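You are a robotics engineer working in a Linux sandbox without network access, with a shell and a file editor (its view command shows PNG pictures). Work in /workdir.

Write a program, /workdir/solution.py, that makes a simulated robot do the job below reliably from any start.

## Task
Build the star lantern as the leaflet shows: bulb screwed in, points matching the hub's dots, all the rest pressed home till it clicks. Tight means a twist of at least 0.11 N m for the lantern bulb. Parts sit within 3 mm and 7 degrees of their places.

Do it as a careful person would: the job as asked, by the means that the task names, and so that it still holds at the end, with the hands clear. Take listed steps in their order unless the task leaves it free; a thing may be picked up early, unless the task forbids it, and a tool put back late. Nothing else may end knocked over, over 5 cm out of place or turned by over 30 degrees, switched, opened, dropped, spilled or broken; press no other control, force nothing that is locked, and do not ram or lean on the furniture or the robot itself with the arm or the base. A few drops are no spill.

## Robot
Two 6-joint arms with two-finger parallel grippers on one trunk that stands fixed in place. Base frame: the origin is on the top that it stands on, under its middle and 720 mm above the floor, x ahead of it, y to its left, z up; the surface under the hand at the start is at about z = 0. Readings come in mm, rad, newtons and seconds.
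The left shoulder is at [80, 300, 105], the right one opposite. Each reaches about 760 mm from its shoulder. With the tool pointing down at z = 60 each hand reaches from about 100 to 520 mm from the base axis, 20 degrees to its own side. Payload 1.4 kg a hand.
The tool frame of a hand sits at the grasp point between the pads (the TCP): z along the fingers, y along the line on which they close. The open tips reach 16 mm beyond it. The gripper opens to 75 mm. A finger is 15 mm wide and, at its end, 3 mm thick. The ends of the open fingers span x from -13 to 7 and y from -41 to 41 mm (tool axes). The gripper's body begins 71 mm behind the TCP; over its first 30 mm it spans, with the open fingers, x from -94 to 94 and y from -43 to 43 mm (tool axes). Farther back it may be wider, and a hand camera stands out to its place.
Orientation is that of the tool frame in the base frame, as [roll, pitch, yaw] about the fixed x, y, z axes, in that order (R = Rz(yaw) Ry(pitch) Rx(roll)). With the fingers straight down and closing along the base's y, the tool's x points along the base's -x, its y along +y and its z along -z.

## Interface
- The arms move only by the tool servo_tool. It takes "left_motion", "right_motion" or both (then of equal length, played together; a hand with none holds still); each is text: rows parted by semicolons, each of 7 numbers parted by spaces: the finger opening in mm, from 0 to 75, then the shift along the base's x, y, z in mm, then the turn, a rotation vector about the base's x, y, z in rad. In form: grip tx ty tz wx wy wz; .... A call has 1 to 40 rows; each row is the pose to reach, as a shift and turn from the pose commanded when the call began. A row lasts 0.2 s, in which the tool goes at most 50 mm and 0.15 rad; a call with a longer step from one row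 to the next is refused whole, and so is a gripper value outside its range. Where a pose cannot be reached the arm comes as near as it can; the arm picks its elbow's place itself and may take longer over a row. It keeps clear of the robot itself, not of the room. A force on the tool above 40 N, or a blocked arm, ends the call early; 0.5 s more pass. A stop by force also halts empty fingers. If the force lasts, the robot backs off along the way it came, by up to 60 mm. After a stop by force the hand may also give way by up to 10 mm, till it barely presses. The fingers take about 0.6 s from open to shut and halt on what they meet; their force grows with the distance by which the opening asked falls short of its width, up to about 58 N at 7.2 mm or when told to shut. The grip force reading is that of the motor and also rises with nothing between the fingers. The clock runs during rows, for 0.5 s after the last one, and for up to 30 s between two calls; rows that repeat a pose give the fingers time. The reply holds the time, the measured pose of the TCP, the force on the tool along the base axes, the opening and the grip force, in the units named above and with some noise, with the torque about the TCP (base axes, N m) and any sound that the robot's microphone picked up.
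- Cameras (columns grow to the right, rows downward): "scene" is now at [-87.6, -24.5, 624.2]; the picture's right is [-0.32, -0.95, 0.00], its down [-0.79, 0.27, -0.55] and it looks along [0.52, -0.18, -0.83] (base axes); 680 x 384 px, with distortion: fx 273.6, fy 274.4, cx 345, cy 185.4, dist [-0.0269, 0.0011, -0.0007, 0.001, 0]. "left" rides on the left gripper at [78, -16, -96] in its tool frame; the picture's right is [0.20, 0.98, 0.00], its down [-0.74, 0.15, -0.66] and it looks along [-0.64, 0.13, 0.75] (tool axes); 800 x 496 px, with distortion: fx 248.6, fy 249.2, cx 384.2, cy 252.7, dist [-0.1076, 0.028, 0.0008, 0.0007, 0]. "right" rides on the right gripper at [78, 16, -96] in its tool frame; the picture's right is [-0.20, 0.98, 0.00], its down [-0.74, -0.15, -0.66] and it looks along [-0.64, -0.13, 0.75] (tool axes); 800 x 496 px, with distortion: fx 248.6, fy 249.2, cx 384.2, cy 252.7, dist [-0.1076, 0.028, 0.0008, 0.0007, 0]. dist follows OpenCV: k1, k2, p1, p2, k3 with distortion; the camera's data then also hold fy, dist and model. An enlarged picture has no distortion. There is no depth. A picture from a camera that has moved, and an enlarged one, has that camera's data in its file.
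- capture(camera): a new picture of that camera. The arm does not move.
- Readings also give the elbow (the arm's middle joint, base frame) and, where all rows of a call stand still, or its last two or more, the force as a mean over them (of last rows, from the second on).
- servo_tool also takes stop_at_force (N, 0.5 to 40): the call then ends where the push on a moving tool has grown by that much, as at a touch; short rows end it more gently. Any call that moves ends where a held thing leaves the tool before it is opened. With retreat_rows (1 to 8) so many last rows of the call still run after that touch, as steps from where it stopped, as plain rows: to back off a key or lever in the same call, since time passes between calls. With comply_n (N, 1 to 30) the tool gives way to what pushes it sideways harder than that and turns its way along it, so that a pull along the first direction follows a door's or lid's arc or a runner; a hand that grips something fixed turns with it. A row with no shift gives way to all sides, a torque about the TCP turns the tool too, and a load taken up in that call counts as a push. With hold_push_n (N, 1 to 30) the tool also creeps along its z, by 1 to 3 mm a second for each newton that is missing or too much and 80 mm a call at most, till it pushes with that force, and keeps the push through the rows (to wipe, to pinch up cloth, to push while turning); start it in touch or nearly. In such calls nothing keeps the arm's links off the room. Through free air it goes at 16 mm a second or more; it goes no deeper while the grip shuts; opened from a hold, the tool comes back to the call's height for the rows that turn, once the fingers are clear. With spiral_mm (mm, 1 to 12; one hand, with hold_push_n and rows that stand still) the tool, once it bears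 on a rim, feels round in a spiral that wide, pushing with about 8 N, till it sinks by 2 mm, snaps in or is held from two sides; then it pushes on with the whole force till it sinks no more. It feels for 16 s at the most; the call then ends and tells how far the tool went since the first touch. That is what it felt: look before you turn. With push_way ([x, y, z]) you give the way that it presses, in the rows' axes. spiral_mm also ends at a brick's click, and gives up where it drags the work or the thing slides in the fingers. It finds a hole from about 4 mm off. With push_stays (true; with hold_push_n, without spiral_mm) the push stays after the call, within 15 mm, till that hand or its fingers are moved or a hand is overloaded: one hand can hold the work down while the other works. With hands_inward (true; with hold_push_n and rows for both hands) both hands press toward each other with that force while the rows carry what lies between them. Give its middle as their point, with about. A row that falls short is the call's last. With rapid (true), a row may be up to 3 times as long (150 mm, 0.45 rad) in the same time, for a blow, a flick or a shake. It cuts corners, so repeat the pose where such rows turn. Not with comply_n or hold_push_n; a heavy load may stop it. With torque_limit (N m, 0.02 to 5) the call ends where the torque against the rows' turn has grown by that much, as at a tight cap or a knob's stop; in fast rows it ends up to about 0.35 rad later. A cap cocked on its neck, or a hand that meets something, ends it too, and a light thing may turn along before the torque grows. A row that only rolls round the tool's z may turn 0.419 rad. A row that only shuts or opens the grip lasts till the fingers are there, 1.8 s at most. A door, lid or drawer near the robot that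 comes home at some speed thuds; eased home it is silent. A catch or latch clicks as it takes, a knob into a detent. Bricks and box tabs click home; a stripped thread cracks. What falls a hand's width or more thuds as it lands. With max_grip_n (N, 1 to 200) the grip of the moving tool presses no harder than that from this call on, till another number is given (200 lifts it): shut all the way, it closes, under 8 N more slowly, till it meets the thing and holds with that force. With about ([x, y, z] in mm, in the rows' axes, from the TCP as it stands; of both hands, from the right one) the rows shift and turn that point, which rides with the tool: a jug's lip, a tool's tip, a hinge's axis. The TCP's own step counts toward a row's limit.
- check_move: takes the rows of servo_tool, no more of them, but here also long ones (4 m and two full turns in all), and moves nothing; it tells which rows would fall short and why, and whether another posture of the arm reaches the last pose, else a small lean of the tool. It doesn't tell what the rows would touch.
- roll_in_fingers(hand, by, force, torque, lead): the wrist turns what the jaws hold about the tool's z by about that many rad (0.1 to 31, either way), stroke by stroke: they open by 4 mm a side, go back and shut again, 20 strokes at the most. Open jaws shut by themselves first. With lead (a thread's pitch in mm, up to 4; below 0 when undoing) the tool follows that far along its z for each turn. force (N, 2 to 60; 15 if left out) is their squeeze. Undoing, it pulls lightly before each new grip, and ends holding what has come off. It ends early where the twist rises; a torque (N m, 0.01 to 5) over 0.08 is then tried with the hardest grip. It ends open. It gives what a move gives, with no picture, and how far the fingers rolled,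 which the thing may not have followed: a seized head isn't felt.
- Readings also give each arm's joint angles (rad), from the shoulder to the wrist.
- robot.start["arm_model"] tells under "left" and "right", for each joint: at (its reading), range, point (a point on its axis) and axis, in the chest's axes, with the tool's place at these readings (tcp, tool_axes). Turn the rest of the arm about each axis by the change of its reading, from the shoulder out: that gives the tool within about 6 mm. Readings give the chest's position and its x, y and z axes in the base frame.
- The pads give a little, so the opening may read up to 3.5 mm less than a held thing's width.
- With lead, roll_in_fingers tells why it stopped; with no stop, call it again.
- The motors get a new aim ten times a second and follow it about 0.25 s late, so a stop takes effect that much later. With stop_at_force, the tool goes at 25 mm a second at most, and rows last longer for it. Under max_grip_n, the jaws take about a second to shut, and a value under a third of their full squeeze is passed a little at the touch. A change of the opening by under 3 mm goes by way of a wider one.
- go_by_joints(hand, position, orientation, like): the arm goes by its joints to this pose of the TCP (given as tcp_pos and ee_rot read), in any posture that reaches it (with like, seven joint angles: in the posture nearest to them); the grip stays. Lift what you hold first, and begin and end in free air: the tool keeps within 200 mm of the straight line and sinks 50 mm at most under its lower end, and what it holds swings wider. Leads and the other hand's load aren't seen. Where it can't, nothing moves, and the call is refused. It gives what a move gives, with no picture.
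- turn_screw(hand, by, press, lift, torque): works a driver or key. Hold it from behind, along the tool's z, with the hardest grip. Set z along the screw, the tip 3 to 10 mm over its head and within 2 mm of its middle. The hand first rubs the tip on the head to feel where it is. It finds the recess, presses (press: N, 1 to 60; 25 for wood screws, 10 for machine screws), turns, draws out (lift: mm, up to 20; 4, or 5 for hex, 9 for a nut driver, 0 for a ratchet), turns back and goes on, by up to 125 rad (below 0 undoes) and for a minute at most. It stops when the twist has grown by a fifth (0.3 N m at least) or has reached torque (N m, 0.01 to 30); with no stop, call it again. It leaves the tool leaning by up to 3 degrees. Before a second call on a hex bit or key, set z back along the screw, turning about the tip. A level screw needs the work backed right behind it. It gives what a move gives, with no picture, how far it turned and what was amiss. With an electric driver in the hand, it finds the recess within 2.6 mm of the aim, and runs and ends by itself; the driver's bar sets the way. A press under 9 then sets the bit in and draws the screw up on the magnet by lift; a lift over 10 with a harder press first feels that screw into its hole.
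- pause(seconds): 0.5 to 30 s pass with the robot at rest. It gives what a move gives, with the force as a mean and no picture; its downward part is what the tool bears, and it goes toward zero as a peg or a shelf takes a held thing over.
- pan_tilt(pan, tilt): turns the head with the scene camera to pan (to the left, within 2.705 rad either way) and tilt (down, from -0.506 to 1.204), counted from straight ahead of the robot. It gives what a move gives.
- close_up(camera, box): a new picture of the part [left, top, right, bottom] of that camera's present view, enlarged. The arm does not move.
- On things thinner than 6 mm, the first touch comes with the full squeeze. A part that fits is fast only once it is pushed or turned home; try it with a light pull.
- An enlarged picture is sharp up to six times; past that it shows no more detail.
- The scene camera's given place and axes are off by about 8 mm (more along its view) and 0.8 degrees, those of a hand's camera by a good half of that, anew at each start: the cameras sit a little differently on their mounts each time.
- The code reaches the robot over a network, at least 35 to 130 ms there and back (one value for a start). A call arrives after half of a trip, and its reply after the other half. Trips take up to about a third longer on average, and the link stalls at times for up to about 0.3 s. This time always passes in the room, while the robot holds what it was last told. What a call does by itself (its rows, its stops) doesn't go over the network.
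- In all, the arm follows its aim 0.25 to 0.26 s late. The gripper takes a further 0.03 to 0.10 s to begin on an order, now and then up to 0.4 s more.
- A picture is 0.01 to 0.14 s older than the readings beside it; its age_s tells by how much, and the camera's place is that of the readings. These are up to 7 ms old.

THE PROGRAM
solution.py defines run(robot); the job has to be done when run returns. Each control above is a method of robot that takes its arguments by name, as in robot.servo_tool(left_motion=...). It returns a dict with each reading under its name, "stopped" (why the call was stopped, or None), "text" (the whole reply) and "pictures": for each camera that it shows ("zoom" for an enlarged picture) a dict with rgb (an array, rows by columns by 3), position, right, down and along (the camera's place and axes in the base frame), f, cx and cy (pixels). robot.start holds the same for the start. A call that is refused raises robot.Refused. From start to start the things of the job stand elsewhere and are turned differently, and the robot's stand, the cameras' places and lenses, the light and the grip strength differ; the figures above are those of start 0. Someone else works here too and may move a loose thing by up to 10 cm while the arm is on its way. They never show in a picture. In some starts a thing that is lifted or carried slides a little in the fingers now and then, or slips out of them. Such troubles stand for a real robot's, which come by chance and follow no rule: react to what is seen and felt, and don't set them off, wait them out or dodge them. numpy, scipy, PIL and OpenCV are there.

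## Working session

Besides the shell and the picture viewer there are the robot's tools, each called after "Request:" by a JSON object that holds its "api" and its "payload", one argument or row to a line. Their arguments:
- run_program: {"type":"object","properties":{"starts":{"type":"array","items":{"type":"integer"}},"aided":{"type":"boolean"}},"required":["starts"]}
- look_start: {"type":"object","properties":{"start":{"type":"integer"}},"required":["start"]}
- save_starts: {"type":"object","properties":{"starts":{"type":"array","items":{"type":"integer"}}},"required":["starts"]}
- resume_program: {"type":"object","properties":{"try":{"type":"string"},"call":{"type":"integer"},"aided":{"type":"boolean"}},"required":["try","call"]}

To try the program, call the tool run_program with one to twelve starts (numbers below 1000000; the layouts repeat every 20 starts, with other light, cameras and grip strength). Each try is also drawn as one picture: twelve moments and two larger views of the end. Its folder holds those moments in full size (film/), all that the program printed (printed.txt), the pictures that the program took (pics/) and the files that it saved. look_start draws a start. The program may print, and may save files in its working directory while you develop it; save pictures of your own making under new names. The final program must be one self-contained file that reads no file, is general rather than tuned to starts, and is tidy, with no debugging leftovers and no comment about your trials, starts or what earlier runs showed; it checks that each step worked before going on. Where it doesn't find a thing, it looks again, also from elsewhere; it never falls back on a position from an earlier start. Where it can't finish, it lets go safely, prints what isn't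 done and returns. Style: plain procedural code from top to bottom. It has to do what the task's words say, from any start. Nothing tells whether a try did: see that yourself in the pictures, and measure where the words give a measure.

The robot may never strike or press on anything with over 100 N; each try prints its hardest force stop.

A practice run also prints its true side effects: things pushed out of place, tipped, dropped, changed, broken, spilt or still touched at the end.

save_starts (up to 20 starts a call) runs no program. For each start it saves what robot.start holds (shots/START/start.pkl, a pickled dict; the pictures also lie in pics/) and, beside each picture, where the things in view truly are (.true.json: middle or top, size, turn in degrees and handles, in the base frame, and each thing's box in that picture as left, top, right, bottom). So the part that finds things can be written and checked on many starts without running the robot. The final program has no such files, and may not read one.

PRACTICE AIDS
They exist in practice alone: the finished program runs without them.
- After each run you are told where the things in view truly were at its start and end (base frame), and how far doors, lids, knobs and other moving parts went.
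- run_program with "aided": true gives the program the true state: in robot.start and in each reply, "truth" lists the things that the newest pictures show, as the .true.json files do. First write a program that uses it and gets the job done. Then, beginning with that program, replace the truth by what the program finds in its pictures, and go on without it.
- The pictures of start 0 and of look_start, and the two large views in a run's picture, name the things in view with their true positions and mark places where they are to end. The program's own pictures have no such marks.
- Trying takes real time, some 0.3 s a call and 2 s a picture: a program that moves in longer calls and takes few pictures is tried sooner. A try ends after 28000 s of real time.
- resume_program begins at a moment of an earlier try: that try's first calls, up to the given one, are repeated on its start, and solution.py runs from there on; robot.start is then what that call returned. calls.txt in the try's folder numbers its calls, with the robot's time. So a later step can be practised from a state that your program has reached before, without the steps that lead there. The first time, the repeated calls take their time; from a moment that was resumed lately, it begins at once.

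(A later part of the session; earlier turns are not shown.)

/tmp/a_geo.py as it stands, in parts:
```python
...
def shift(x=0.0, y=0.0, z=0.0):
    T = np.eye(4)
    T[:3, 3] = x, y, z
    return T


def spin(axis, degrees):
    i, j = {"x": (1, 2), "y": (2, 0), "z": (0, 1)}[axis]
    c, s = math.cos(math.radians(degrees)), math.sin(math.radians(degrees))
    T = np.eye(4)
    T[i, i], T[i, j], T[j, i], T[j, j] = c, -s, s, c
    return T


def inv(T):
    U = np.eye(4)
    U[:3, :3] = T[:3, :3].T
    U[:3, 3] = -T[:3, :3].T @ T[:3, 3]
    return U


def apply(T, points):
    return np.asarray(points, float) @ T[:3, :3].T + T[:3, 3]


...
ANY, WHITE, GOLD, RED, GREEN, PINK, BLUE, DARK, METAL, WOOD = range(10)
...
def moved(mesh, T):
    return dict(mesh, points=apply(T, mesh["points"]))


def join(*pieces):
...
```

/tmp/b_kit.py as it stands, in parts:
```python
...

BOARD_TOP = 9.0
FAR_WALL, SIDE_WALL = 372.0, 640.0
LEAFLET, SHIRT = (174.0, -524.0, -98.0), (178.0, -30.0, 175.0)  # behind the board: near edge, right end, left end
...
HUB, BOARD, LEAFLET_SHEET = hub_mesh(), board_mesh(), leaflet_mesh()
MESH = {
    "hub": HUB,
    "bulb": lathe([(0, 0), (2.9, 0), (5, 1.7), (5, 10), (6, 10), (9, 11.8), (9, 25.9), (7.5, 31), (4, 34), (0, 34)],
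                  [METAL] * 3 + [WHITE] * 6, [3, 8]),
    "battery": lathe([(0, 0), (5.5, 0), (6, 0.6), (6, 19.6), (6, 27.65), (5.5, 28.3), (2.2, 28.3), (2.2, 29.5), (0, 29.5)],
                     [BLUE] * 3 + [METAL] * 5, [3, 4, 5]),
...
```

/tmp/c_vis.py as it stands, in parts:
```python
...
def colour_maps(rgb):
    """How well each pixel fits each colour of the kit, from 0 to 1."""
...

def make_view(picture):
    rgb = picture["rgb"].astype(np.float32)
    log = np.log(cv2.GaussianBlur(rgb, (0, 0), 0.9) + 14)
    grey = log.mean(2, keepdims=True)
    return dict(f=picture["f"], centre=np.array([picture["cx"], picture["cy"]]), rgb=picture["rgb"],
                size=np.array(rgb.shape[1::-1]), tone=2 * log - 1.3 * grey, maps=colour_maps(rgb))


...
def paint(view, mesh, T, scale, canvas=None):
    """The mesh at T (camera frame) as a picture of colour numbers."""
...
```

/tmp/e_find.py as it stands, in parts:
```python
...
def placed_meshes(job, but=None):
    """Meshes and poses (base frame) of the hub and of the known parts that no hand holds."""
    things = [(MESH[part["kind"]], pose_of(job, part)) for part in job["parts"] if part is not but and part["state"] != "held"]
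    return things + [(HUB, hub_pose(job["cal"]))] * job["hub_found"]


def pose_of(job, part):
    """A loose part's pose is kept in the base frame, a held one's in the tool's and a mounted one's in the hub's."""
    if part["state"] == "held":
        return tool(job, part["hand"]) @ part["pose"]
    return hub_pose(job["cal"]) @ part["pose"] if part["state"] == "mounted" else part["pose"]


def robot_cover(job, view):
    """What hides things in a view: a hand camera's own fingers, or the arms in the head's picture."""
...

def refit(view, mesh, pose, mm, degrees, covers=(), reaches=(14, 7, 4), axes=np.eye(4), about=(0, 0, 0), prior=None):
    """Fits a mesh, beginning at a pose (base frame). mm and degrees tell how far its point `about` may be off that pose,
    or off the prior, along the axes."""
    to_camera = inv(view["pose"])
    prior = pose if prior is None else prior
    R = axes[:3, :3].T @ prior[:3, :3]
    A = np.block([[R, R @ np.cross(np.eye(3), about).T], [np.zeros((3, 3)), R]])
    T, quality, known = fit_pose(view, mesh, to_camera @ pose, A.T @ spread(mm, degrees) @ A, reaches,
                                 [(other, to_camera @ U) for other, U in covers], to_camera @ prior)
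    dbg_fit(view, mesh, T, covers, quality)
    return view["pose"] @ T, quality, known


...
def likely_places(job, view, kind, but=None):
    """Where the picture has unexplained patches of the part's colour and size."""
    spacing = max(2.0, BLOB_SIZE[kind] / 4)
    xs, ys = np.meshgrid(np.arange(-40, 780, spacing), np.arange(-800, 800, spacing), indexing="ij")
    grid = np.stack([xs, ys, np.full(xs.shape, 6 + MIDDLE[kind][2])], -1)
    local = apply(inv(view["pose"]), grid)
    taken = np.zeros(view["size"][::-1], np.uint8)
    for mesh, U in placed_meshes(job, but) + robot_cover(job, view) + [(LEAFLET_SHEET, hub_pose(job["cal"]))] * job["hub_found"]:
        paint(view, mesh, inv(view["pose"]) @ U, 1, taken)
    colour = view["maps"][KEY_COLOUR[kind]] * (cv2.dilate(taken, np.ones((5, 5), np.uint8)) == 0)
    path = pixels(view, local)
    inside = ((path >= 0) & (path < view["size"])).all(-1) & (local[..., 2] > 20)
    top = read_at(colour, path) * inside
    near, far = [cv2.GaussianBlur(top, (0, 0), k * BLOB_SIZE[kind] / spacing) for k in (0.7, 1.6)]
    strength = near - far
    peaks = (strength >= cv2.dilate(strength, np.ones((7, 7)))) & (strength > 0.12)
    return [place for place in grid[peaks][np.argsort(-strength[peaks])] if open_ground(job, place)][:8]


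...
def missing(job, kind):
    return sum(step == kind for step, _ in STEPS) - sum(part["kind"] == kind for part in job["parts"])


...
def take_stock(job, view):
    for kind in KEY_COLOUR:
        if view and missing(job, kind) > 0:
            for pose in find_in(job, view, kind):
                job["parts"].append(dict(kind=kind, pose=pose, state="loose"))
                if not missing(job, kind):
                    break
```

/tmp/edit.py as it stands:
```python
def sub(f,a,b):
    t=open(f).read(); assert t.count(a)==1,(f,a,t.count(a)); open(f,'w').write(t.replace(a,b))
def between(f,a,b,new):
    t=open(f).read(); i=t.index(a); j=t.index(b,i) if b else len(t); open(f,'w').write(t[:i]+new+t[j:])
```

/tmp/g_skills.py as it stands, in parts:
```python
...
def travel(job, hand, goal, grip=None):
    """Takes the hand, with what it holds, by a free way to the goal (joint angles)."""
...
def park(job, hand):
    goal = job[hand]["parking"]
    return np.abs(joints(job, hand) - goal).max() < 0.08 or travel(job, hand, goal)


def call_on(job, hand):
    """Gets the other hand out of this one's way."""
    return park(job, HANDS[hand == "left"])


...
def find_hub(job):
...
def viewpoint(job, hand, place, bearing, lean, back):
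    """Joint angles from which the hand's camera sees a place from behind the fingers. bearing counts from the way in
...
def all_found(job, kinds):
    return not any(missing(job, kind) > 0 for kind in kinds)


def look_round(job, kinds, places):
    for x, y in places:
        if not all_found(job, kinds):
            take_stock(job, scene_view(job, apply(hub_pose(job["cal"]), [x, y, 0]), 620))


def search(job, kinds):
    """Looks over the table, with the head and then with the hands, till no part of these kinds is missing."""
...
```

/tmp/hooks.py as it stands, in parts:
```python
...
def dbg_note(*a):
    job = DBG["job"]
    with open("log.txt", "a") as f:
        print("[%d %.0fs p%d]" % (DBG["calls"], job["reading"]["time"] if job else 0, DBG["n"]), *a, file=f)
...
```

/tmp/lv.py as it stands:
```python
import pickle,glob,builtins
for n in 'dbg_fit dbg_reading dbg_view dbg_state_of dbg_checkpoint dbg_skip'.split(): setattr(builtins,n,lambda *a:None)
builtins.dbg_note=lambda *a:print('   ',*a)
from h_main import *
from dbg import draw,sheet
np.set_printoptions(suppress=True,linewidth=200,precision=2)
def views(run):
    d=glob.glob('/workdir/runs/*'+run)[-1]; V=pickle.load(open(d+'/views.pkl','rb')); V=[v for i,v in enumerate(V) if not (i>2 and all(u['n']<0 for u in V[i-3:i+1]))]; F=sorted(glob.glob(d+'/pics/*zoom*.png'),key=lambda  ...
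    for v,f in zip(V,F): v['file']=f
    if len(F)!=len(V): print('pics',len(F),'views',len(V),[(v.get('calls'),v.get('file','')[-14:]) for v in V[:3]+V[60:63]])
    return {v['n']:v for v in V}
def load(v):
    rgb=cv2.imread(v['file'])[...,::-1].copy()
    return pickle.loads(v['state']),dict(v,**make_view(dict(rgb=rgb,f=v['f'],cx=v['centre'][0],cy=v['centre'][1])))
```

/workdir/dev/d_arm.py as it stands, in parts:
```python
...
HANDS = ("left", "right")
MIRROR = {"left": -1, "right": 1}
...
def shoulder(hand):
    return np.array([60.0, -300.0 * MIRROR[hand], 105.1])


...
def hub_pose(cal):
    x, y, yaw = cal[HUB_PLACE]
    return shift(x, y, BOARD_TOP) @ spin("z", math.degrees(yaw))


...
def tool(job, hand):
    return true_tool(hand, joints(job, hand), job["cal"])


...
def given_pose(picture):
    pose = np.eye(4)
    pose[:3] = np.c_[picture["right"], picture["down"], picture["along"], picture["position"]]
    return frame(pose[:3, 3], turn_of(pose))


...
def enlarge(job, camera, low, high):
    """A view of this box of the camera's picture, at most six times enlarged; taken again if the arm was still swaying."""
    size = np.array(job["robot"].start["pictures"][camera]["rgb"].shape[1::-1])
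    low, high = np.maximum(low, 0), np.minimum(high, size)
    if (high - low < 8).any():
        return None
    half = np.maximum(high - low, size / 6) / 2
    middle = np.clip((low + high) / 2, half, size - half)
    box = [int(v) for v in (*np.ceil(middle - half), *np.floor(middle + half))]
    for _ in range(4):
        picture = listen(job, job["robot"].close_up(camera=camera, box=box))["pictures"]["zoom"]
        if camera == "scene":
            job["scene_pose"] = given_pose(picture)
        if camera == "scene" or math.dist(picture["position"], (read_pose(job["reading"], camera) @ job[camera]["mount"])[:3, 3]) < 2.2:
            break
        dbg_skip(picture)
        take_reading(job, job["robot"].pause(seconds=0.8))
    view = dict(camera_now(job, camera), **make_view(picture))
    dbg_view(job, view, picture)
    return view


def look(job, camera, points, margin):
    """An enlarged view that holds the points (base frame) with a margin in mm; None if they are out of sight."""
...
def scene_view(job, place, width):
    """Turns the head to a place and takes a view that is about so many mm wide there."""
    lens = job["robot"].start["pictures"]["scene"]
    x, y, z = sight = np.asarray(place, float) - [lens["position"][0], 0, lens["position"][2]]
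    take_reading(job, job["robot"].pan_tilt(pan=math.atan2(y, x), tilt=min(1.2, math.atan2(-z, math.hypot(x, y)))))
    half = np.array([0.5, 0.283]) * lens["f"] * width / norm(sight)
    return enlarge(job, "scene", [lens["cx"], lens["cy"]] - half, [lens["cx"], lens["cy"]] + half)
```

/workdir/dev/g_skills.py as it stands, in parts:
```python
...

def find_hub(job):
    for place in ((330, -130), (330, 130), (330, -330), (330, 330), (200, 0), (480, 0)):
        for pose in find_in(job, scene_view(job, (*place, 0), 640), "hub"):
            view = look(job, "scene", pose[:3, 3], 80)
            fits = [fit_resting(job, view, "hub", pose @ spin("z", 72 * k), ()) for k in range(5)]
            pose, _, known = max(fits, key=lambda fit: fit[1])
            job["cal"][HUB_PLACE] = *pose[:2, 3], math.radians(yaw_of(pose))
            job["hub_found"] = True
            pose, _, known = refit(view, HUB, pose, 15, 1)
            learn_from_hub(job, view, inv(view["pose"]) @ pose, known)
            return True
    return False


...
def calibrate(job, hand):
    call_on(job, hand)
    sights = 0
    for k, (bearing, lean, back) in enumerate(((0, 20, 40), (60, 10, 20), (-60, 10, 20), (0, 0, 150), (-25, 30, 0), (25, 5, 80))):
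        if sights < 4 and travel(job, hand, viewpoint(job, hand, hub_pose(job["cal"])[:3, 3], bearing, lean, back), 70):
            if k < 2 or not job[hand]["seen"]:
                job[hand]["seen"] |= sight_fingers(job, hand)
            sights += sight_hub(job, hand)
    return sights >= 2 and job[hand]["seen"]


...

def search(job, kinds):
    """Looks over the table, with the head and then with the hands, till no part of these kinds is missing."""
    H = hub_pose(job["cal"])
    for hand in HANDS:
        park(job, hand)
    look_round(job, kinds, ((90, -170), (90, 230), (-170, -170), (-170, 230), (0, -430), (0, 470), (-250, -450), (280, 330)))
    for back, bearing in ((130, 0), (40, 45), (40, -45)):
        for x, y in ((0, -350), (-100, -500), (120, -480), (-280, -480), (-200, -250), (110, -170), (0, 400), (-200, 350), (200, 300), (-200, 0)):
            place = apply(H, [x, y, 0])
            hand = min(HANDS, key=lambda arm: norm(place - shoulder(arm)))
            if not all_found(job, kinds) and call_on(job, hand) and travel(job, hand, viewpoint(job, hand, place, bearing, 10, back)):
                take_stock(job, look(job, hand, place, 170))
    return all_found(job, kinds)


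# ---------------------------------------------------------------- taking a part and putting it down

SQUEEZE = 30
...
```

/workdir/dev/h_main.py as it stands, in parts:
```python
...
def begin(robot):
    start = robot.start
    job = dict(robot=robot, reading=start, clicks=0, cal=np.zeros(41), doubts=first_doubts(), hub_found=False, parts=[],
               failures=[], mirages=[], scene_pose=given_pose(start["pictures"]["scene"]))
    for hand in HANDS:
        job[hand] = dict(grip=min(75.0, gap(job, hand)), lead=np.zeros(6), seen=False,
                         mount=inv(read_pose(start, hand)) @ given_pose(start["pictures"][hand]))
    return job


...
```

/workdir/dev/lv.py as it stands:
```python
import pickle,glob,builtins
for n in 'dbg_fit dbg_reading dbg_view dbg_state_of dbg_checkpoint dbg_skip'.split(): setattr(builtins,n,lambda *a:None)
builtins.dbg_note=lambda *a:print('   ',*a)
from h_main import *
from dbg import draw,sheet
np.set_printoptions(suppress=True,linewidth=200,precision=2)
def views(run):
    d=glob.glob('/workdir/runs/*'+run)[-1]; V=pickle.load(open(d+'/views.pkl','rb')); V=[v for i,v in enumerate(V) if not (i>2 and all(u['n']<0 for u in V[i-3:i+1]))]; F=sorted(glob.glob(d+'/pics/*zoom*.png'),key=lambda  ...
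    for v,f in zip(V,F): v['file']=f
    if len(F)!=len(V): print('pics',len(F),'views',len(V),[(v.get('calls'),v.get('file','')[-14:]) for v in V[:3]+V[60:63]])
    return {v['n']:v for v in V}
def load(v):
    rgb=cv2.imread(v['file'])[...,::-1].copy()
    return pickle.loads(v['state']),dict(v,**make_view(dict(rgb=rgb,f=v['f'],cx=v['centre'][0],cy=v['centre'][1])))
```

View /workdir/pics/a.png

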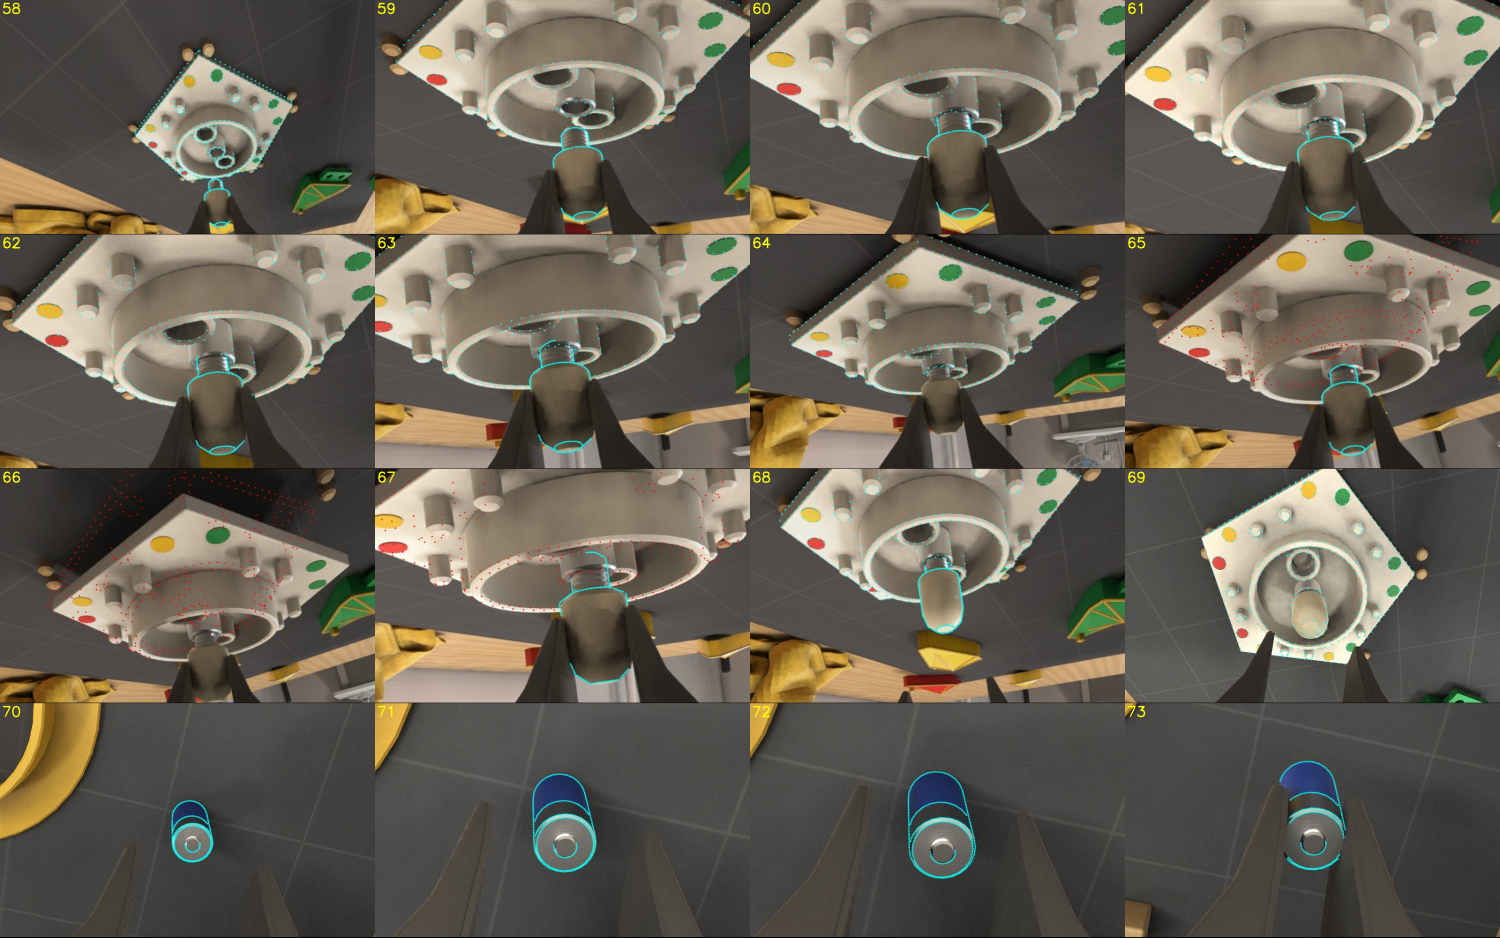

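```bash
cd /workdir/runs; for d in 02[0-6]_start*; do awk -v d=$d '/CHECKPOINT/ && !/hover/{k++} k==1 && /bulb felt in|socket|LIFT|bulb wiggled|RESULT/{sub(/^\[[^]]*\] */,""); gsub(/ +/," "); s=s" | "$0} END{print d, substr(s,1,210)}' $d/log.txt; done | sed 's/>> bulb //g; s/RESULT bulb//' | head -80; grep -h LIFT 02[0-6]_start*/log.txt | cut -c1-100 | head -50
```

```text
020_start10  | felt in [-0.5 0.1 -4.3] [0.3 0.9 0. ] | socket [-0.5 0.1] [-0.5 0. ] |  0.75 0.75 [-0.9 0.1 5.5] [-0.3 -0.5 -0. ]
020_start12  | felt in [-0.4 -0.2 -5.1] [2.1 0.8 0. ] | socket [-0.3 0.4] [-0.3 0.4] |  0.80 0.80 [-0.1 0.4 3.7] [ 0.3 -0. 0. ]
020_start14  | felt in [-1.8 1. -4. ] [ 0.2 -0.6 -0. ] | socket [-1.8 -1.1] [-1.9 -1.2] |  0.76 0.75 [-0.5 -0.2 3.7] [ 0.2 0. -0. ]
020_start15  | felt in [ 0.8 -0.6 -5. ] [-1.9 -2. -0. ] | socket [ 0.7 -0.5] [ 0.7 -0.5] |  0.73 0.73 [-0.8 0.2 5.3] [-0.1 -0.5 -0. ]
020_start17  | felt in [ 2.4 -2.3 -7.2] [-0.2 0.3 -0. ] | socket [ 0.6 -3.8] [ 0.6 -3.8] | felt in [ 0.2 -2. 8.2] [-9.5 0.1 0. ]
020_start18  | felt in [-0.3 -0.2 -4.8] [-0.2 -0.4 -0. ] | socket [ 0.3 -0.2] [ 0.3 -0.1] |  0.71 0.72 [-0.7 0.3 5.2] [-0.1 -0.5 -0. ]
020_start19  | felt in [-0.5 -0.3 -4.7] [0.9 1.3 0. ] | socket [-0.4 0.3] [-0.4 0.2] |  0.77 0.78 [-0.7 0.1 5.1] [-0.1 -0.3 0. ]
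020_start21  | felt in [-1. -0.2 -4.4] [-2.8 0. -0. ] | socket [-0.2 -1.2] [-0.1 -1.2] |  0.69 0.70 [-0.2 -0.8 5.5] [ 0.4 -0. -0. ]
020_start26 
020_start28  | felt in [ 6.7 2. -3.8] [-1.3 -1.1 -0. ] | felt in [ 0.1 2. -3.9] [ 0.8 -0.2 0. ] | socket [2.7 3.5] [ 2.8 -1.7] | felt in [ 1.1 0.8 -6.3] [ 0.2 -0.2 0. ] | socket [ 1.3 -0.2] [ 1.6 -0
020_start36  | felt in [-0.8 -0.1 -5. ] [0. 2.6 0. ] | socket [-1. -0.] [-0.9 -0. ] |  0.72 0.73 [-0.9 0. 5.4] [-0.1 -0.5 -0. ]
020_start9  | felt in [-0.2 0.2 -5.3] [0.3 0.1 0. ] | socket [0.2 0.1] [ 0.3 -0. ] |  0.76 0.76 [-0.4 0.1 3.7] [0.1 0.6 0. ]
022_start3 
023_start14  | felt in [ 0.3 -0.8 -5. ] [-0.4 -0.4 0. ] | socket [0.5 0.7] [0.5 0.6] |  0.83 0.83 [-0.1 -0.2 3.9] [ 0.9 -0.1 -0. ]
023_start17  | felt in [-0.8 0.1 -4.8] [2.2 1.8 0. ] | socket [-0.6 0.5] [-0.6 0.5] |  0.76 0.42 [-0.1 0.4 4. ] [-0.5 -0.1 -0. ]
023_start21  | felt in [-0.8 -0.2 -4.8] [-2.5 -0. -0. ] | socket [-0.1 -0.9] [-0. -0.9] |  0.70 0.70 [-0.1 -0.3 4.2] [ 0. 0.1 -0. ]
023_start26  | felt in [-0.1 0.4 -4.6] [0.5 0.2 0. ] | socket [-0.2 0.4] [-0.2 0.4] |  0.68 0.68 [0.2 0.5 5.9] [-0.6 0.1 -0. ]
023_start36  | felt in [-0.3 0. -4.8] [0.3 1.4 0. ] | socket [-0.5 0. ] [-0.4 0. ] |  0.74 0.74 [-0.7 0. 5.1] [-0.3 -0.7 -0. ]
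023_start40  | felt in [ 2.2 -0.5 -2.9] [-1.3 2.2 0. ] | socket [-2.1 -0.6] [-2.1 -0.6] |  0.73 0.73 [-0.2 0.1 3.7] [0.1 0.2 0. ]
023_start43  | felt in [ 0.1 -0. -5.5] [0. 1.6 0. ] | socket [0. 0.] [ 0.1 -0. ] |  0.72 0.73 [-0.8 0.1 5.5] [-0.2 -0.6 -0. ]
023_start45  | felt in [-0.3 -0. -4.7] [-0.7 0.1 -0. ] | socket [-0. -0.2] [ 0. -0.2] |  0.71 0.72 [-0.6 0.2 5.3] [-0.2 -0.9 -0. ]
023_start51  | felt in [-0.9 -0.1 -5.1] [-3.7 -0.3 -0. ] | socket [ 0.1 -1. ] [ 0.1 -1. ] |  0.73 0.73 [-0.1 -0.6 5.2] [ 0.7 -0.3 0. ]
023_start55  | felt in [-0.6 -0.3 -4.8] [-0.6 2.3 0. ] | socket [-0.7 -0.3] [-0.7 -0.3] |  0.76 0.76 [-0.6 0.1 5.2] [-0.2 -0.6 -0. ]
023_start62  | felt in [-0.2 0.2 -5. ] [0.4 0.3 0. ] | socket [0.1 0.2] [0.2 0.1] |  0.72 0.72 [-0.5 -0.2 4.9] [ 0.1 -0.6 -0. ]
023_start9  | felt in [-0.2 0.2 -4.6] [-0.4 0.1 -0. ] | socket [-0.2 -0.2] [-0.2 -0.2] |  0.75 0.75 [-0.7 0.1 5.4] [-0.3 -0.8 -0. ]
024_start14 
025_start14  | RESULT green point 0.57 0.56 [-0.3 -0. -0.9] [0.5 1.1 0. ]
025_start26  | RESULT yellow point 0.41 0.35 [ 0.1 0.3 -0.7] [0.1 1.2 0.3]
025_start34  | RESULT green point 0.60 0.59 [ 0.2 0.1 -1. ] [0.5 1.1 0.8]
025_start46  | RESULT yellow point 0.46 0.38 [ 0.1 0.8 -1. ] [0. 1. 0.2]
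025_start54  | RESULT green point 0.62 0.61 [ 0.2 0.2 -1. ] [0.5 1.2 0.8]
025_start6  | RESULT yellow point 0.48 0.39 [ 0.3 0.6 -1. ] [-0. 1.1 0.6]
026_start100 
026_start102  | felt in [-0. 0.8 -4.9] [ 0.5 -0.1 0. ] | socket [0.8 0.2] [0.9 0.2] |  0.73 0.73 [-0.1 -0.1 3.5] [-0.1 0.2 0. ]
026_start103  | felt in [-0.4 0.1 -4.8] [-0.3 2.2 0. ] | socket [-0.5 -0.2] [-0.5 -0.1] |  0.73 0.74 [-0.7 0.2 5.6] [-0.1 -0.7 -0. ]
026_start105  | felt in [-0.2 0.1 -4.8] [-0.6 0.3 -0. ] | socket [-0.1 -0.2] [-0.1 -0.2] |  0.75 0.76 [-0.8 0.1 5.4] [-0.1 -0.7 -0. ]
026_start106  | felt in [-0.3 0. -4.4] [-0.8 -0.4 -0. ] | socket [ 0.1 -0.1] [ 0.1 -0.1] |  0.73 0.74 [0.2 0.6 5.7] [-0.4 0.1 -0. ]
026_start108  | felt in [-0.2 -0. -4.7] [0.2 0.7 0. ] | socket [-0.1 0. ] [-0.1 0. ] |  0.75 0.76 [-0.5 0.1 5. ] [-0.1 -0.6 -0. ]
026_start110  | felt in [-0.2 0.2 -5.2] [0.7 1.8 0. ] | socket [-0.1 0.3] [-0.1 0.3] |  0.71 0.71 [-0.7 0.2 5.6] [-0.2 -0.9 0. ]
026_start111  | felt in [-0.4 -0.1 -5. ] [-1.8 -0.2 -0. ] | socket [ 0.1 -0.2] [ 0.1 -0.2] |  0.70 0.70 [-0.1 -0.6 5.2] [ 0.6 -0. 0. ]
026_start114  | felt in [ 1.8 -1.2 -5. ] [ 3.8 -2.4 0. ] | socket [-0.6 -2.6] [0.1 0.7] | LIFT [ 0.1 -1.5 2.2] [0.52, 0.52, 0.52] [-0.6 -0.7 2.2] | felt in [-0.4 3. 8.8] [-0.6 9.9 0.4] | LIFT [-0.7 -0.8 6.5]
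026_start115  | felt in [ 0.4 -0.3 -4.7] [-0.6 -0.9 -0. ] | socket [ 0.3 -0.2] [ 0.3 -0.2] |  0.74 0.75 [-0.7 0.2 5.3] [-0.1 -0.8 -0. ]
026_start116  | felt in [-0.7 -0.1 -5.1] [0.4 1. 0. ] | socket [-0.7 0.3] [-0.4 -0. ] |  0.79 0.32 [ 0.1 -0.2 3.5] [-1.2 -1.3 -0. ]
026_start119  | felt in [-0.1 0.5 -5.4] [1. 0.6 0. ] | socket [0.4 0.2] [0.4 0.3] |  0.74 0.74 [-0.7 0.1 5.2] [-0.1 -0.7 0. ]
[604 804s p200] LIFT [1.7 0.4 9.2] [0.4, 0.46, 0.23] [0.7 0.4 9.2]
[511 698s p166] LIFT [-2.6 -2.2  5.2] [0.66, 0.66, 0.65] [-0.7  0.1  2.1]
[523 711s p170] LIFT [-0.3 -1.   7.1] [0.59, 0.58, 0.61] [ 0.2 -0.2  2.2]
[536 725s p175] LIFT [-0.4 -1.5  6.9] [0.64, 0.63, 0.63] [-0.1 -0.6  2.4]
[548 738s p179] LIFT [-0.4 -0.5  6.9] [0.58, 0.58, 0.55] [0.3 0.8 2.4]
[567 759s p187] LIFT [-0.9 -0.6  7.6] [0.61, 0.6, 0.6] [0.1 0.6 0.7]
[585 780s p194] LIFT [-0.  -0.8  7. ] [0.58, 0.57, 0.59] [0.2 1.  0.4]
[602 797s p201] LIFT [ 0.2 -0.5  8.3] [0.61, 0.63, 0.53] [0.4 0.8 0.9]
[513 671s p170] LIFT [ 0.8 -1.   8. ] [0.54, 0.54, 0.17] [ 2.2 -0.1  0.1]
[531 692s p177] LIFT [2.2 0.2 9.6] [0.54, 0.53, 0.18] [1.1 0.1 0.3]
[549 713s p185] LIFT [ 0.  -0.5 10.4] [0.54, 0.54, 0.18] [ 1.1 -0.1  0.4]
[567 734s p192] LIFT [ 1.5  0.5 10.5] [0.54, 0.54, 0.12] [ 0.8 -0.   0.4]
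[543 730s p184] LIFT [-1.  -0.2  7.7] [0.77, 0.78, 0.78] [ 1.2 -0.8 -1.2]
[561 750s p191] LIFT [ 0.1 -1.  11.1] [0.82, 0.82, 0.82] [ 3.2 -3.4 -0.2]
[580 772s p199] LIFT [-0.1 -0.6  8.5] [0.81, 0.81, 0.81] [ 1.3  0.  -0.2]
[597 792s p206] LIFT [ 0.9 -0.4  8.9] [0.82, 0.81, 0.81] [ 1.5 -1.   0. ]
[544 718s p188] LIFT [ 0.  -0.8  9.7] [0.61, 0.6, 0.61] [-0.1 -0.8  0.9]
[116 122s p64] LIFT [ 0.1 -1.5  2.2] [0.52, 0.52, 0.52] [-0.6 -0.7  2.2]
[122 127s p66] LIFT [-0.7 -0.8  6.5] [0.07, 0.08, 0.09] [0.3 1.8 2.3]
[229 313s p78] LIFT [ 0.5 -0.4  7.8] [0.45, 0.45, 0.45] [-0.4 -0.2  0.2]
[247 336s p83] LIFT [ 1.2 -1.2  8.1] [0.47, 0.47, 0.47] [-0.4 -0.2  0.5]
[260 350s p88] LIFT [-2.3  2.1  9.2] [0.49, 0.49, 0.49] [-0.9 -0.6  0.7]
[288 386s p96] LIFT [-0.3 -0.9  3.5] [0.28, 0.27, 0.28] [ 1.3 -0.1 -0.5]
[322 429s p105] LIFT [0.1 0.1 6.1] [0.24, 0.24, 0.25] [-0.1  0.   0.5]awk: fatal: cannot open file `021_start19/log.txt' for reading: No such file or directory
```

```bash
cd /workdir/dev; mkdir -p old4; cp [a-h]*.py old4/; cat > t_bal.py <<'EOF'
from lv import *
import sys,os
def cover_mask(job,view):
    hidden=np.zeros(view["size"][::-1],np.uint8)
    for mesh,U in robot_cover(job,view): paint(view,mesh,inv(view["pose"])@U,1,hidden)
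    return hidden
def board_of(job,view):
    seen=cv2.blur(view["rgb"],(5,5))[cover_mask(job,view)==0].astype(float)
    low,high=np.percentile(seen.sum(1),[12,40])
    return seen[(low<=seen.sum(1))&(seen.sum(1)<=high)].mean(0)
if __name__=='__main__':
  out={}
  for d in sorted(glob.glob('/workdir/runs/02[036]_start*')):
    run=d.split('/')[-1]
    try: V=views(run)
    except Exception as e: print(run,e); continue
    row={}
    for cam in ('scene','left','right'):
        L=[v for n,v in sorted(V.items()) if n>0 and v['camera']==cam and 'file' in v]
        if not L: continue
        job,view=load(L[0 if cam=='scene' else 1]); row[cam]=board_of(job,view)
    out[run]=row; print(run,*[r.round().astype(int) for r in row.values()])
  pickle.dump(out,open('/tmp/boards.pkl','wb'))
EOF
python3 t_bal.py
```

```text
020_start10 [66 60 58] [61 58 56] [61 54 50]
020_start12 [67 63 61] [66 61 58] [73 70 67]
020_start14 [84 76 71] [70 68 64] [82 77 73]
020_start15 [76 69 64] [70 66 65] [73 67 65]
020_start17 [89 81 76] [69 63 60] [64 61 58]
020_start18 [67 62 58] [73 69 67] [74 70 67]
020_start19 [71 65 61] [60 57 56] [74 69 65]
020_start21 [68 62 58] [59 55 52] [72 67 62]
020_start26 [61 58 56] [70 68 67] [69 67 65]
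020_start28 [79 75 73] [60 57 55] [74 67 60]
020_start36 [62 59 56] [53 49 45] [63 59 56]
020_start9 [66 61 57] [55 52 50] [68 61 57]
023_start14 [84 77 71] [71 68 65] [91 86 81]
023_start17 [89 81 76] [73 68 64] [67 64 61]
023_start21 [68 62 58] [58 54 51] [66 62 56]
023_start26 [61 58 56] [71 68 67] [72 69 68]
023_start36 [62 59 56] [50 46 42] [62 58 55]
023_start40 [67 62 58] [64 59 57] [59 57 55]
023_start43 [66 61 57] [70 67 65] [70 65 62]
023_start45 [74 66 61] [67 62 61] [68 59 56]
023_start51 [66 64 63] [59 55 53] [60 58 58]
023_start55 [71 67 65] [67 65 63] [79 75 72]
023_start62 [60 53 49] [50 47 44] [38 36 35]
023_start9 [66 61 57] [51 48 46] [75 68 62]
026_start100 [135 123 115]
026_start102 [67 63 62] [47 45 45] [52 55 58]
026_start103 [75 68 63] [66 60 57] [84 67 59]
026_start105 [75 70 66] [71 65 61] [55 55 54]
026_start106 [76 69 65] [79 73 69] [79 72 69]
026_start108 [73 69 65] [67 62 58] [72 69 65]
026_start110 [70 64 60] [55 50 46] [59 54 50]
026_start111 [72 63 58] [70 68 66] [68 62 58]
026_start114 [69 67 64] [68 66 62] [57 55 52]
026_start115 [71 65 60] [60 55 52] [82 79 76]
026_start116 [74 65 58] [55 50 42] [54 49 46]
026_start119 [72 66 61] [64 58 55] [56 54 53]
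```

```bash
cd /workdir/dev; cat > t_bal2.py <<'EOF'
from lv import *
import sys
B=pickle.load(open('/tmp/boards.pkl','rb'))
def gain_of(b,p):
    g=np.array([68,63,60])/b
    return g/g.mean()**(1-p)
def bal(rgb,g):
    rgb=rgb.astype(np.float32)
    r,gr,b=cv2.split(rgb)
    r=np.where(r>250,np.maximum(r,gr*np.clip((gr/(b+1))**0.65,1,1.35)),r)
    return cv2.merge([r,gr,b])*g.astype(np.float32)
cols=[WHITE,GOLD,RED,GREEN,PINK,BLUE]
for run in sys.argv[1:]:
    V=views(run); N=sorted(n for n in V if n>0 and 'file' in V[n])
    acc={}
    for a,b in list(zip(N,N[1:]))[::2]:
        v=V[a]
        job=pickle.loads(V[b]['state']); job0=pickle.loads(v['state'])
        if not job['hub_found'] or v['f']<600: continue
        job['reading']=job0['reading']
        rgb=cv2.imread(v['file'])[...,::-1].copy()
        view=dict(v)
        lab=np.zeros(view["size"][::-1],np.uint8)
        things=[(MESH[p['kind']],pose_of(job,p)) for p in job['parts']]+[(HUB,hub_pose(job['cal']))]
        things=[(m,inv(view['pose'])@U) for m,U in things]
        things=[t for t in things if 20<t[1][2,3]<(300 if v['camera']!='scene' else 1500)]
        if not things: continue
        paint(view,join(*[moved(m,U) for m,U in things]),np.eye(4),1,lab)
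        for m,U in robot_cover(job,view): paint(view,m,inv(view['pose'])@U,1,lab)
        res=[colour_maps(rgb.astype(np.float32))]+[colour_maps(bal(rgb,gain_of(B[run][v['camera']],p))) for p in (0.8,)]
        for c in cols:
            m=cv2.erode((lab==c).astype(np.uint8),np.ones((7,7),np.uint8))>0
            if m.sum()>150: acc.setdefault((v['camera'],c),[]).append([r[c][m].mean() for r in res])
    for cam in ('scene','left','right'):
        print(run,'%5s'%cam,B[run].get(cam,np.zeros(3)).round().astype(int),'  '.join('%s %s'%(n,'>'.join('%.2f'%x for x in np.median(acc[cam,c],0)) if (cam,c) in acc else '   -     ') for n,c in zip('W Y R G P B'.split(),cols)))
EOF
(python3 t_bal2.py 026_start103 026_start102 023_start62 026_start116 > /tmp/o1 &  python3 t_bal2.py 023_start14 023_start17 023_start45 026_start105 >/tmp/o2; wait); cat /tmp/o1 /tmp/o2
```

```text
026_start103 scene [75 68 63] W 0.94>0.95  Y 0.78>0.85  R 0.80>0.79  G 0.85>0.85  P 0.89>0.89  B    -     
026_start103  left [66 60 57] W 0.94>0.94  Y 0.90>0.90  R    -       G 0.71>0.72  P    -       B    -     
026_start103 right [84 67 59] W 0.70>0.88  Y 0.77>0.81  R 0.98>0.92  G 0.86>0.88  P 0.50>0.99  B 0.87>0.96
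026_start102 scene [67 63 62] W 0.87>0.87  Y 0.75>0.80  R 0.78>0.81  G 0.98>0.98  P 1.00>1.00  B 1.00>1.00
026_start102  left [47 45 45] W 0.82>0.89  Y 0.94>0.96  R 0.96>0.98  G 0.92>0.92  P 0.99>0.98  B 0.99>0.98
026_start102 right [52 55 58] W 0.92>0.90  Y 0.72>0.95  R 0.90>0.94  G 0.86>0.84  P 1.00>0.98  B 0.88>0.80
023_start62 scene [60 53 49] W 0.77>0.81  Y 0.98>0.97  R 0.79>0.78  G 0.84>0.84  P 0.96>0.97  B 1.00>1.00
023_start62  left [50 47 44] W 0.77>0.87  Y 0.66>0.66  R 0.97>0.97  G 0.91>0.91  P 1.00>1.00  B 1.00>1.00
023_start62 right [38 36 35] W 0.81>0.95  Y 0.94>0.95  R 0.97>0.98  G 0.91>0.93  P 0.97>0.96  B 0.83>0.83
026_start116 scene [74 65 58] W 0.94>0.93  Y 0.90>0.87  R 0.88>0.85  G 0.98>0.98  P 0.87>0.90  B 1.00>1.00
026_start116  left [55 50 42] W 0.61>0.72  Y 0.90>0.83  R 0.97>0.96  G 0.68>0.69  P    -       B    -     
026_start116 right [54 49 46] W 0.85>0.91  Y 0.85>0.83  R 0.91>0.91  G 0.85>0.85  P 0.81>0.83  B 0.97>0.97
023_start14 scene [84 77 71] W 0.97>0.96  Y 0.78>0.83  R 0.92>0.92  G 0.73>0.74  P 0.86>0.86  B 1.00>1.00
023_start14  left [71 68 65] W 0.93>0.93  Y 0.69>0.71  R 0.70>0.71  G 0.66>0.66  P    -       B 0.85>0.85
023_start14 right [91 86 81] W 0.94>0.89  Y 0.34>0.46  R 0.61>0.61  G 0.22>0.21  P 0.34>0.34  B 0.84>0.84
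023_start17 scene [89 81 76] W 0.96>0.91  Y 0.99>0.99  R 0.99>0.99  G 0.99>0.99  P 0.89>0.90  B 1.00>1.00
023_start17  left [73 68 64] W 0.81>0.79  Y 0.73>0.73  R 0.93>0.93  G 0.90>0.90  P    -       B    -     
023_start17 right [67 64 61] W 0.91>0.91  Y 0.89>0.90  R 0.81>0.82  G 0.78>0.78  P 0.97>0.96  B 0.98>0.98
023_start45 scene [74 66 61] W 0.97>0.96  Y 0.94>0.92  R 0.88>0.86  G 0.80>0.82  P 0.92>0.92  B    -     
023_start45  left [67 62 61] W 0.85>0.86  Y 0.55>0.57  R 0.98>0.98  G 0.97>0.97  P 0.91>0.91  B 0.60>0.59
023_start45 right [68 59 56] W 0.92>0.91  Y 0.93>0.91  R 0.97>0.97  G 0.93>0.94  P 0.99>1.00  B 0.89>0.91
026_start105 scene [75 70 66] W 0.97>0.97  Y 0.95>0.95  R 0.83>0.83  G 0.86>0.86  P 1.00>1.00  B 1.00>1.00
026_start105  left [71 65 61] W 0.95>0.95  Y 0.62>0.62  R 0.99>0.99  G 0.97>0.97  P 0.71>0.72  B 1.00>1.00
026_start105 right [55 55 54] W 0.81>0.88  Y 0.89>0.92  R 0.92>0.92  G 0.78>0.77  P 1.00>0.99  B 0.96>0.94
```

```bash
cd /workdir/dev; ./r <<'EOF'
from edit import *
sub('c_vis.py','''def make_view(picture):
    rgb = picture["rgb"].astype(np.float32)
''','''def make_view(picture, gains):
    """A picture, balanced by the camera's gains. Where its red is overexposed, that is estimated from the other two."""
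    red, green, blue = cv2.split(picture["rgb"].astype(np.float32))
    red = np.where(red > 250, np.maximum(red, green * np.clip((green / (blue + 1)) ** 0.65, 1, 1.35)), red)
    rgb = cv2.merge([red, green, blue]) * np.float32(gains)
''')
sub('d_arm.py','**make_view(picture))','**make_view(picture, job["gains"][camera]))')
sub('e_find.py','''def refit(view''','''def covered(view, covers):
    """Which pixels of a view show one of these meshes."""
    canvas = np.zeros(view["size"][::-1], np.uint8)
    for mesh, U in covers:
        paint(view, mesh, inv(view["pose"]) @ U, 1, canvas)
    return canvas


def balance(job, view):
    """Sets a camera's gains by the dark grey board, which has to fill much of the view."""
    if view:
        seen = cv2.blur(view["rgb"], (5, 5))[covered(view, robot_cover(job, view)) == 0].astype(float)
        low, high = np.percentile(seen.sum(1), [12, 40])
        gains = BOARD_GREY / (1 + seen[(low <= seen.sum(1)) & (seen.sum(1) <= high)].mean(0))
        job["gains"][view["camera"]] = np.clip(gains / gains.mean(), 0.8, 1.25) * np.clip(gains.mean() ** 0.8, 0.4, 2)
        dbg_note("GAINS", view["camera"], job["gains"][view["camera"]].round(2))


def refit(view''')
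between('e_find.py','''    taken = np.zeros(view["size"][::-1], np.uint8)
''','''    colour = view["maps"][KEY''','''    taken = covered(view, placed_meshes(job, but) + robot_cover(job, view) + [(LEAFLET_SHEET, hub_pose(job["cal"]))] * job["hub_found"])
''')
sub('b_kit.py','BOARD_TOP = 9.0\n','BOARD_TOP, BOARD_GREY = 9.0, np.array([69.0, 64.0, 61.0])\n')
sub('g_skills.py','''def find_hub(job):
''','''def find_hub(job):
    balance(job, scene_view(job, (350, -30, 0), 420))
''')
sub('g_skills.py','''            if k < 2 or not job[hand]["seen"]:
''','''            if not sights:
                balance(job, look(job, hand, hub_pose(job["cal"])[:3, 3], 95))
            if k < 2 or not job[hand]["seen"]:
''')
sub('h_main.py','''failures=[], mirages=[], scene_pose=given_pose(start["pictures"]["scene"]))''','''failures=[], mirages=[], scene_pose=given_pose(start["pictures"]["scene"]),
               gains={camera: np.ones(3) for camera in start["pictures"]})''')
sub('lv.py','''    return pickle.loads(v['state']),dict(v,**make_view(dict(rgb=rgb,f=v['f'],cx=v['centre'][0],cy=v['centre'][1])))''','''    job=pickle.loads(v['state']); job.setdefault('gains',{c:np.ones(3) for c in ('scene','left','right')})
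    return job,dict(v,**make_view(dict(rgb=rgb,f=v['f'],cx=v['centre'][0],cy=v['centre'][1]),job['gains'][v['camera']]))''')
between('g_skills.py','''def search(job, kinds):''','''# ---------------------------------------------------------------- taking''','''def search(job, kinds):
    """Looks over the table, with the head and then with each hand on two arcs round its shoulder, till no part of these
    kinds is missing."""
    for hand in HANDS:
        park(job, hand)
    look_round(job, kinds, ((90, -170), (90, 230), (-170, -170), (-170, 230), (0, -430), (0, 470), (-250, -450), (280, 330)))
    arcs = [(390, inward) for inward in (-85, -60, -35, -10, 15, 40)] + [(190, inward) for inward in (60, 20, -20, -60, -100)]
    for bearing in (0, 50, -50):
        for hand in HANDS[::-1]:
            for radius, inward in arcs:
                place = apply(shift(*shoulder(hand)) @ spin("z", MIRROR[hand] * inward), [radius, 0, 0])
                if not all_found(job, kinds) and call_on(job, hand) and travel(job, hand, viewpoint(job, hand, place, bearing, 0, 0), 75):
                    take_stock(job, look(job, hand, apply(tool(job, hand), [-10, 0, 105]), 190))
    return all_found(job, kinds)


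''')
EOF
cat edit.py; grep -n "def viewpoint" -A16 g_skills.py | head -3; cat t_plan.py; ./r <<'EOF'
from lv import *
V=views('026_start108')
for n,v in sorted(V.items()):
    if 40<n<68 and v['camera']!='scene': print(n,v['camera'],round(v['f']),v['size'],v['centre'].round())
EOF
```

```text
def sub(f,a,b):
    t=open(f).read(); assert t.count(a)==1,(f,a,t.count(a)); open(f,'w').write(t.replace(a,b))
def between(f,a,b,new):
    t=open(f).read(); i=t.index(a); j=t.index(b,i) if b else len(t); open(f,'w').write(t[:i]+new+t[j:])
119:def viewpoint(job, hand, place, bearing, lean, back):
120-    """Joint angles from which the hand's camera sees a place from behind the fingers. bearing counts from the way in
121-    which the place lies from the shoulder; the hand stays back by so much, or by more if it can't reach."""
import time,builtins,sys,pickle
from f_plan import *
from truth import things
NAME={'red star point':'red point','yellow star point':'yellow point','green star point':'green point','lantern bulb':'bulb','short battery':'battery','locking ring':'ring','lantern dome':'dome','tassel':'tassel','hanging loop':'loop'}
def world(s,sign=1):
    L=things(s%20); b=np.array([t for t in L if t['name']=='hanging loop'][0]['centre'])+[109,330,0]
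    cal=np.zeros(41); cal[HUB_PLACE]=b[0]-2,b[1],0
    if s>=20:
        rng=np.random.default_rng(s); sign=rng.choice([-1,1])
        for h in HANDS: cal[OFFSET[h]]=np.radians(rng.normal(size=6)*[1,1.3,1.3,2,2,2])
    job=dict(cal=cal,parts=[],hub_found=True,failures=[],left={},right={})
    for t in L:
        if t['name'] in NAME:
            k=NAME[t['name']]; tilt=t['tilt']; A=spin('z',t['yaw']+90)
            if k=='tassel': A=A@spin('y',-5)@spin('x',sign*tilt*(tilt>8))
            elif tilt>60: A=A@spin('y',90)
            c=t['centre']; T=shift(c[0],c[1],0)@resting(k,A); T=shift(z=-height_over_ground(job,k,T))@T
            job['parts'].append(dict(kind=k,pose=T,state='loose',truth=t))
    for h in HANDS: job[h]['parking']=choose_parking(job,h)
    return job
def say(pl): return '%s%.0f%s'%(pl['pick']['hand'][0],pl['cost'],'' if pl['mounts'] else '*')
if __name__=='__main__':
  for s in map(int,sys.argv[1:]):
    job=world(s); t=time.time(); out=[]
    for kind,seat in STEPS:
        for p in job['parts']:
            if p['state']=='loose' and in_the_way(job,p,kind,seat):
                pl=plan(job,p,dict(STEPS)[p['kind']],True); out.append('ASIDE:%s:%s'%(p['kind'][:3],pl and say(pl)))
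                if pl: p['pose']=pl['put']['part']@pl['put']['hold']@inv(pl['pick']['hold'])
        c=[p for p in job['parts'] if p['kind']==kind and p['state']=='loose']
        if not c: out.append(kind[:3]+':?'); continue
        P=[(plan(job,p,seat),p) for p in c]; pl,p=min(P,key=lambda x:x[0]['cost'] if x[0] else 1e9)
        out.append('%s:%s'%(kind[:3],say(pl)+(str(pl['pick']['key'][1:]).replace(' ','') if kind=='tassel' else '') if pl else 'NONE'+str((p['truth']['centre'],p['truth']['yaw'],p['truth']['tilt']))))
        p.update(state='mounted',pose=seat)
    print(s,job['cal'][38:40],' '.join(out),'%.0fs'%(time.time()-t),flush=True)
42 right 404 [800 499] [367. 231.]
43 right 829 [800 499] [ 19. 340.]
44 right 403 [800 499] [360. 231.]
45 right 404 [800 499] [362. 233.]
46 right 402 [800 499] [365. 238.]
47 right 403 [800 499] [368. 241.]
48 left 394 [800 499] [448. 232.]
49 right 317 [800 499] [361. 333.]
50 right 1266 [800 499] [-1256.  -127.]
51 right 323 [800 499] [366. 324.]
52 right 343 [800 499] [383. 311.]
53 right 318 [800 499] [364. 326.]
54 right 319 [800 499] [366. 331.]
55 right 1412 [800 499] [ -20. -194.]
56 left 325 [800 499] [388. 326.]
57 left 1159 [800 499] [1648.  432.]
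58 left 321 [800 499] [399. 324.]
59 right 327 [800 499] [403. 318.]
60 right 327 [800 499] [404. 319.]
61 right 342 [800 499] [383. 311.]
62 right 323 [800 499] [405. 322.]
63 right 326 [800 499] [406. 321.]
64 left 317 [800 499] [435. 334.]
65 left 1220 [800 499] [1638.  -53.]
66 left 1252 [800 499] [1640. -372.]
67 left 313 [800 499] [434. 320.]
```

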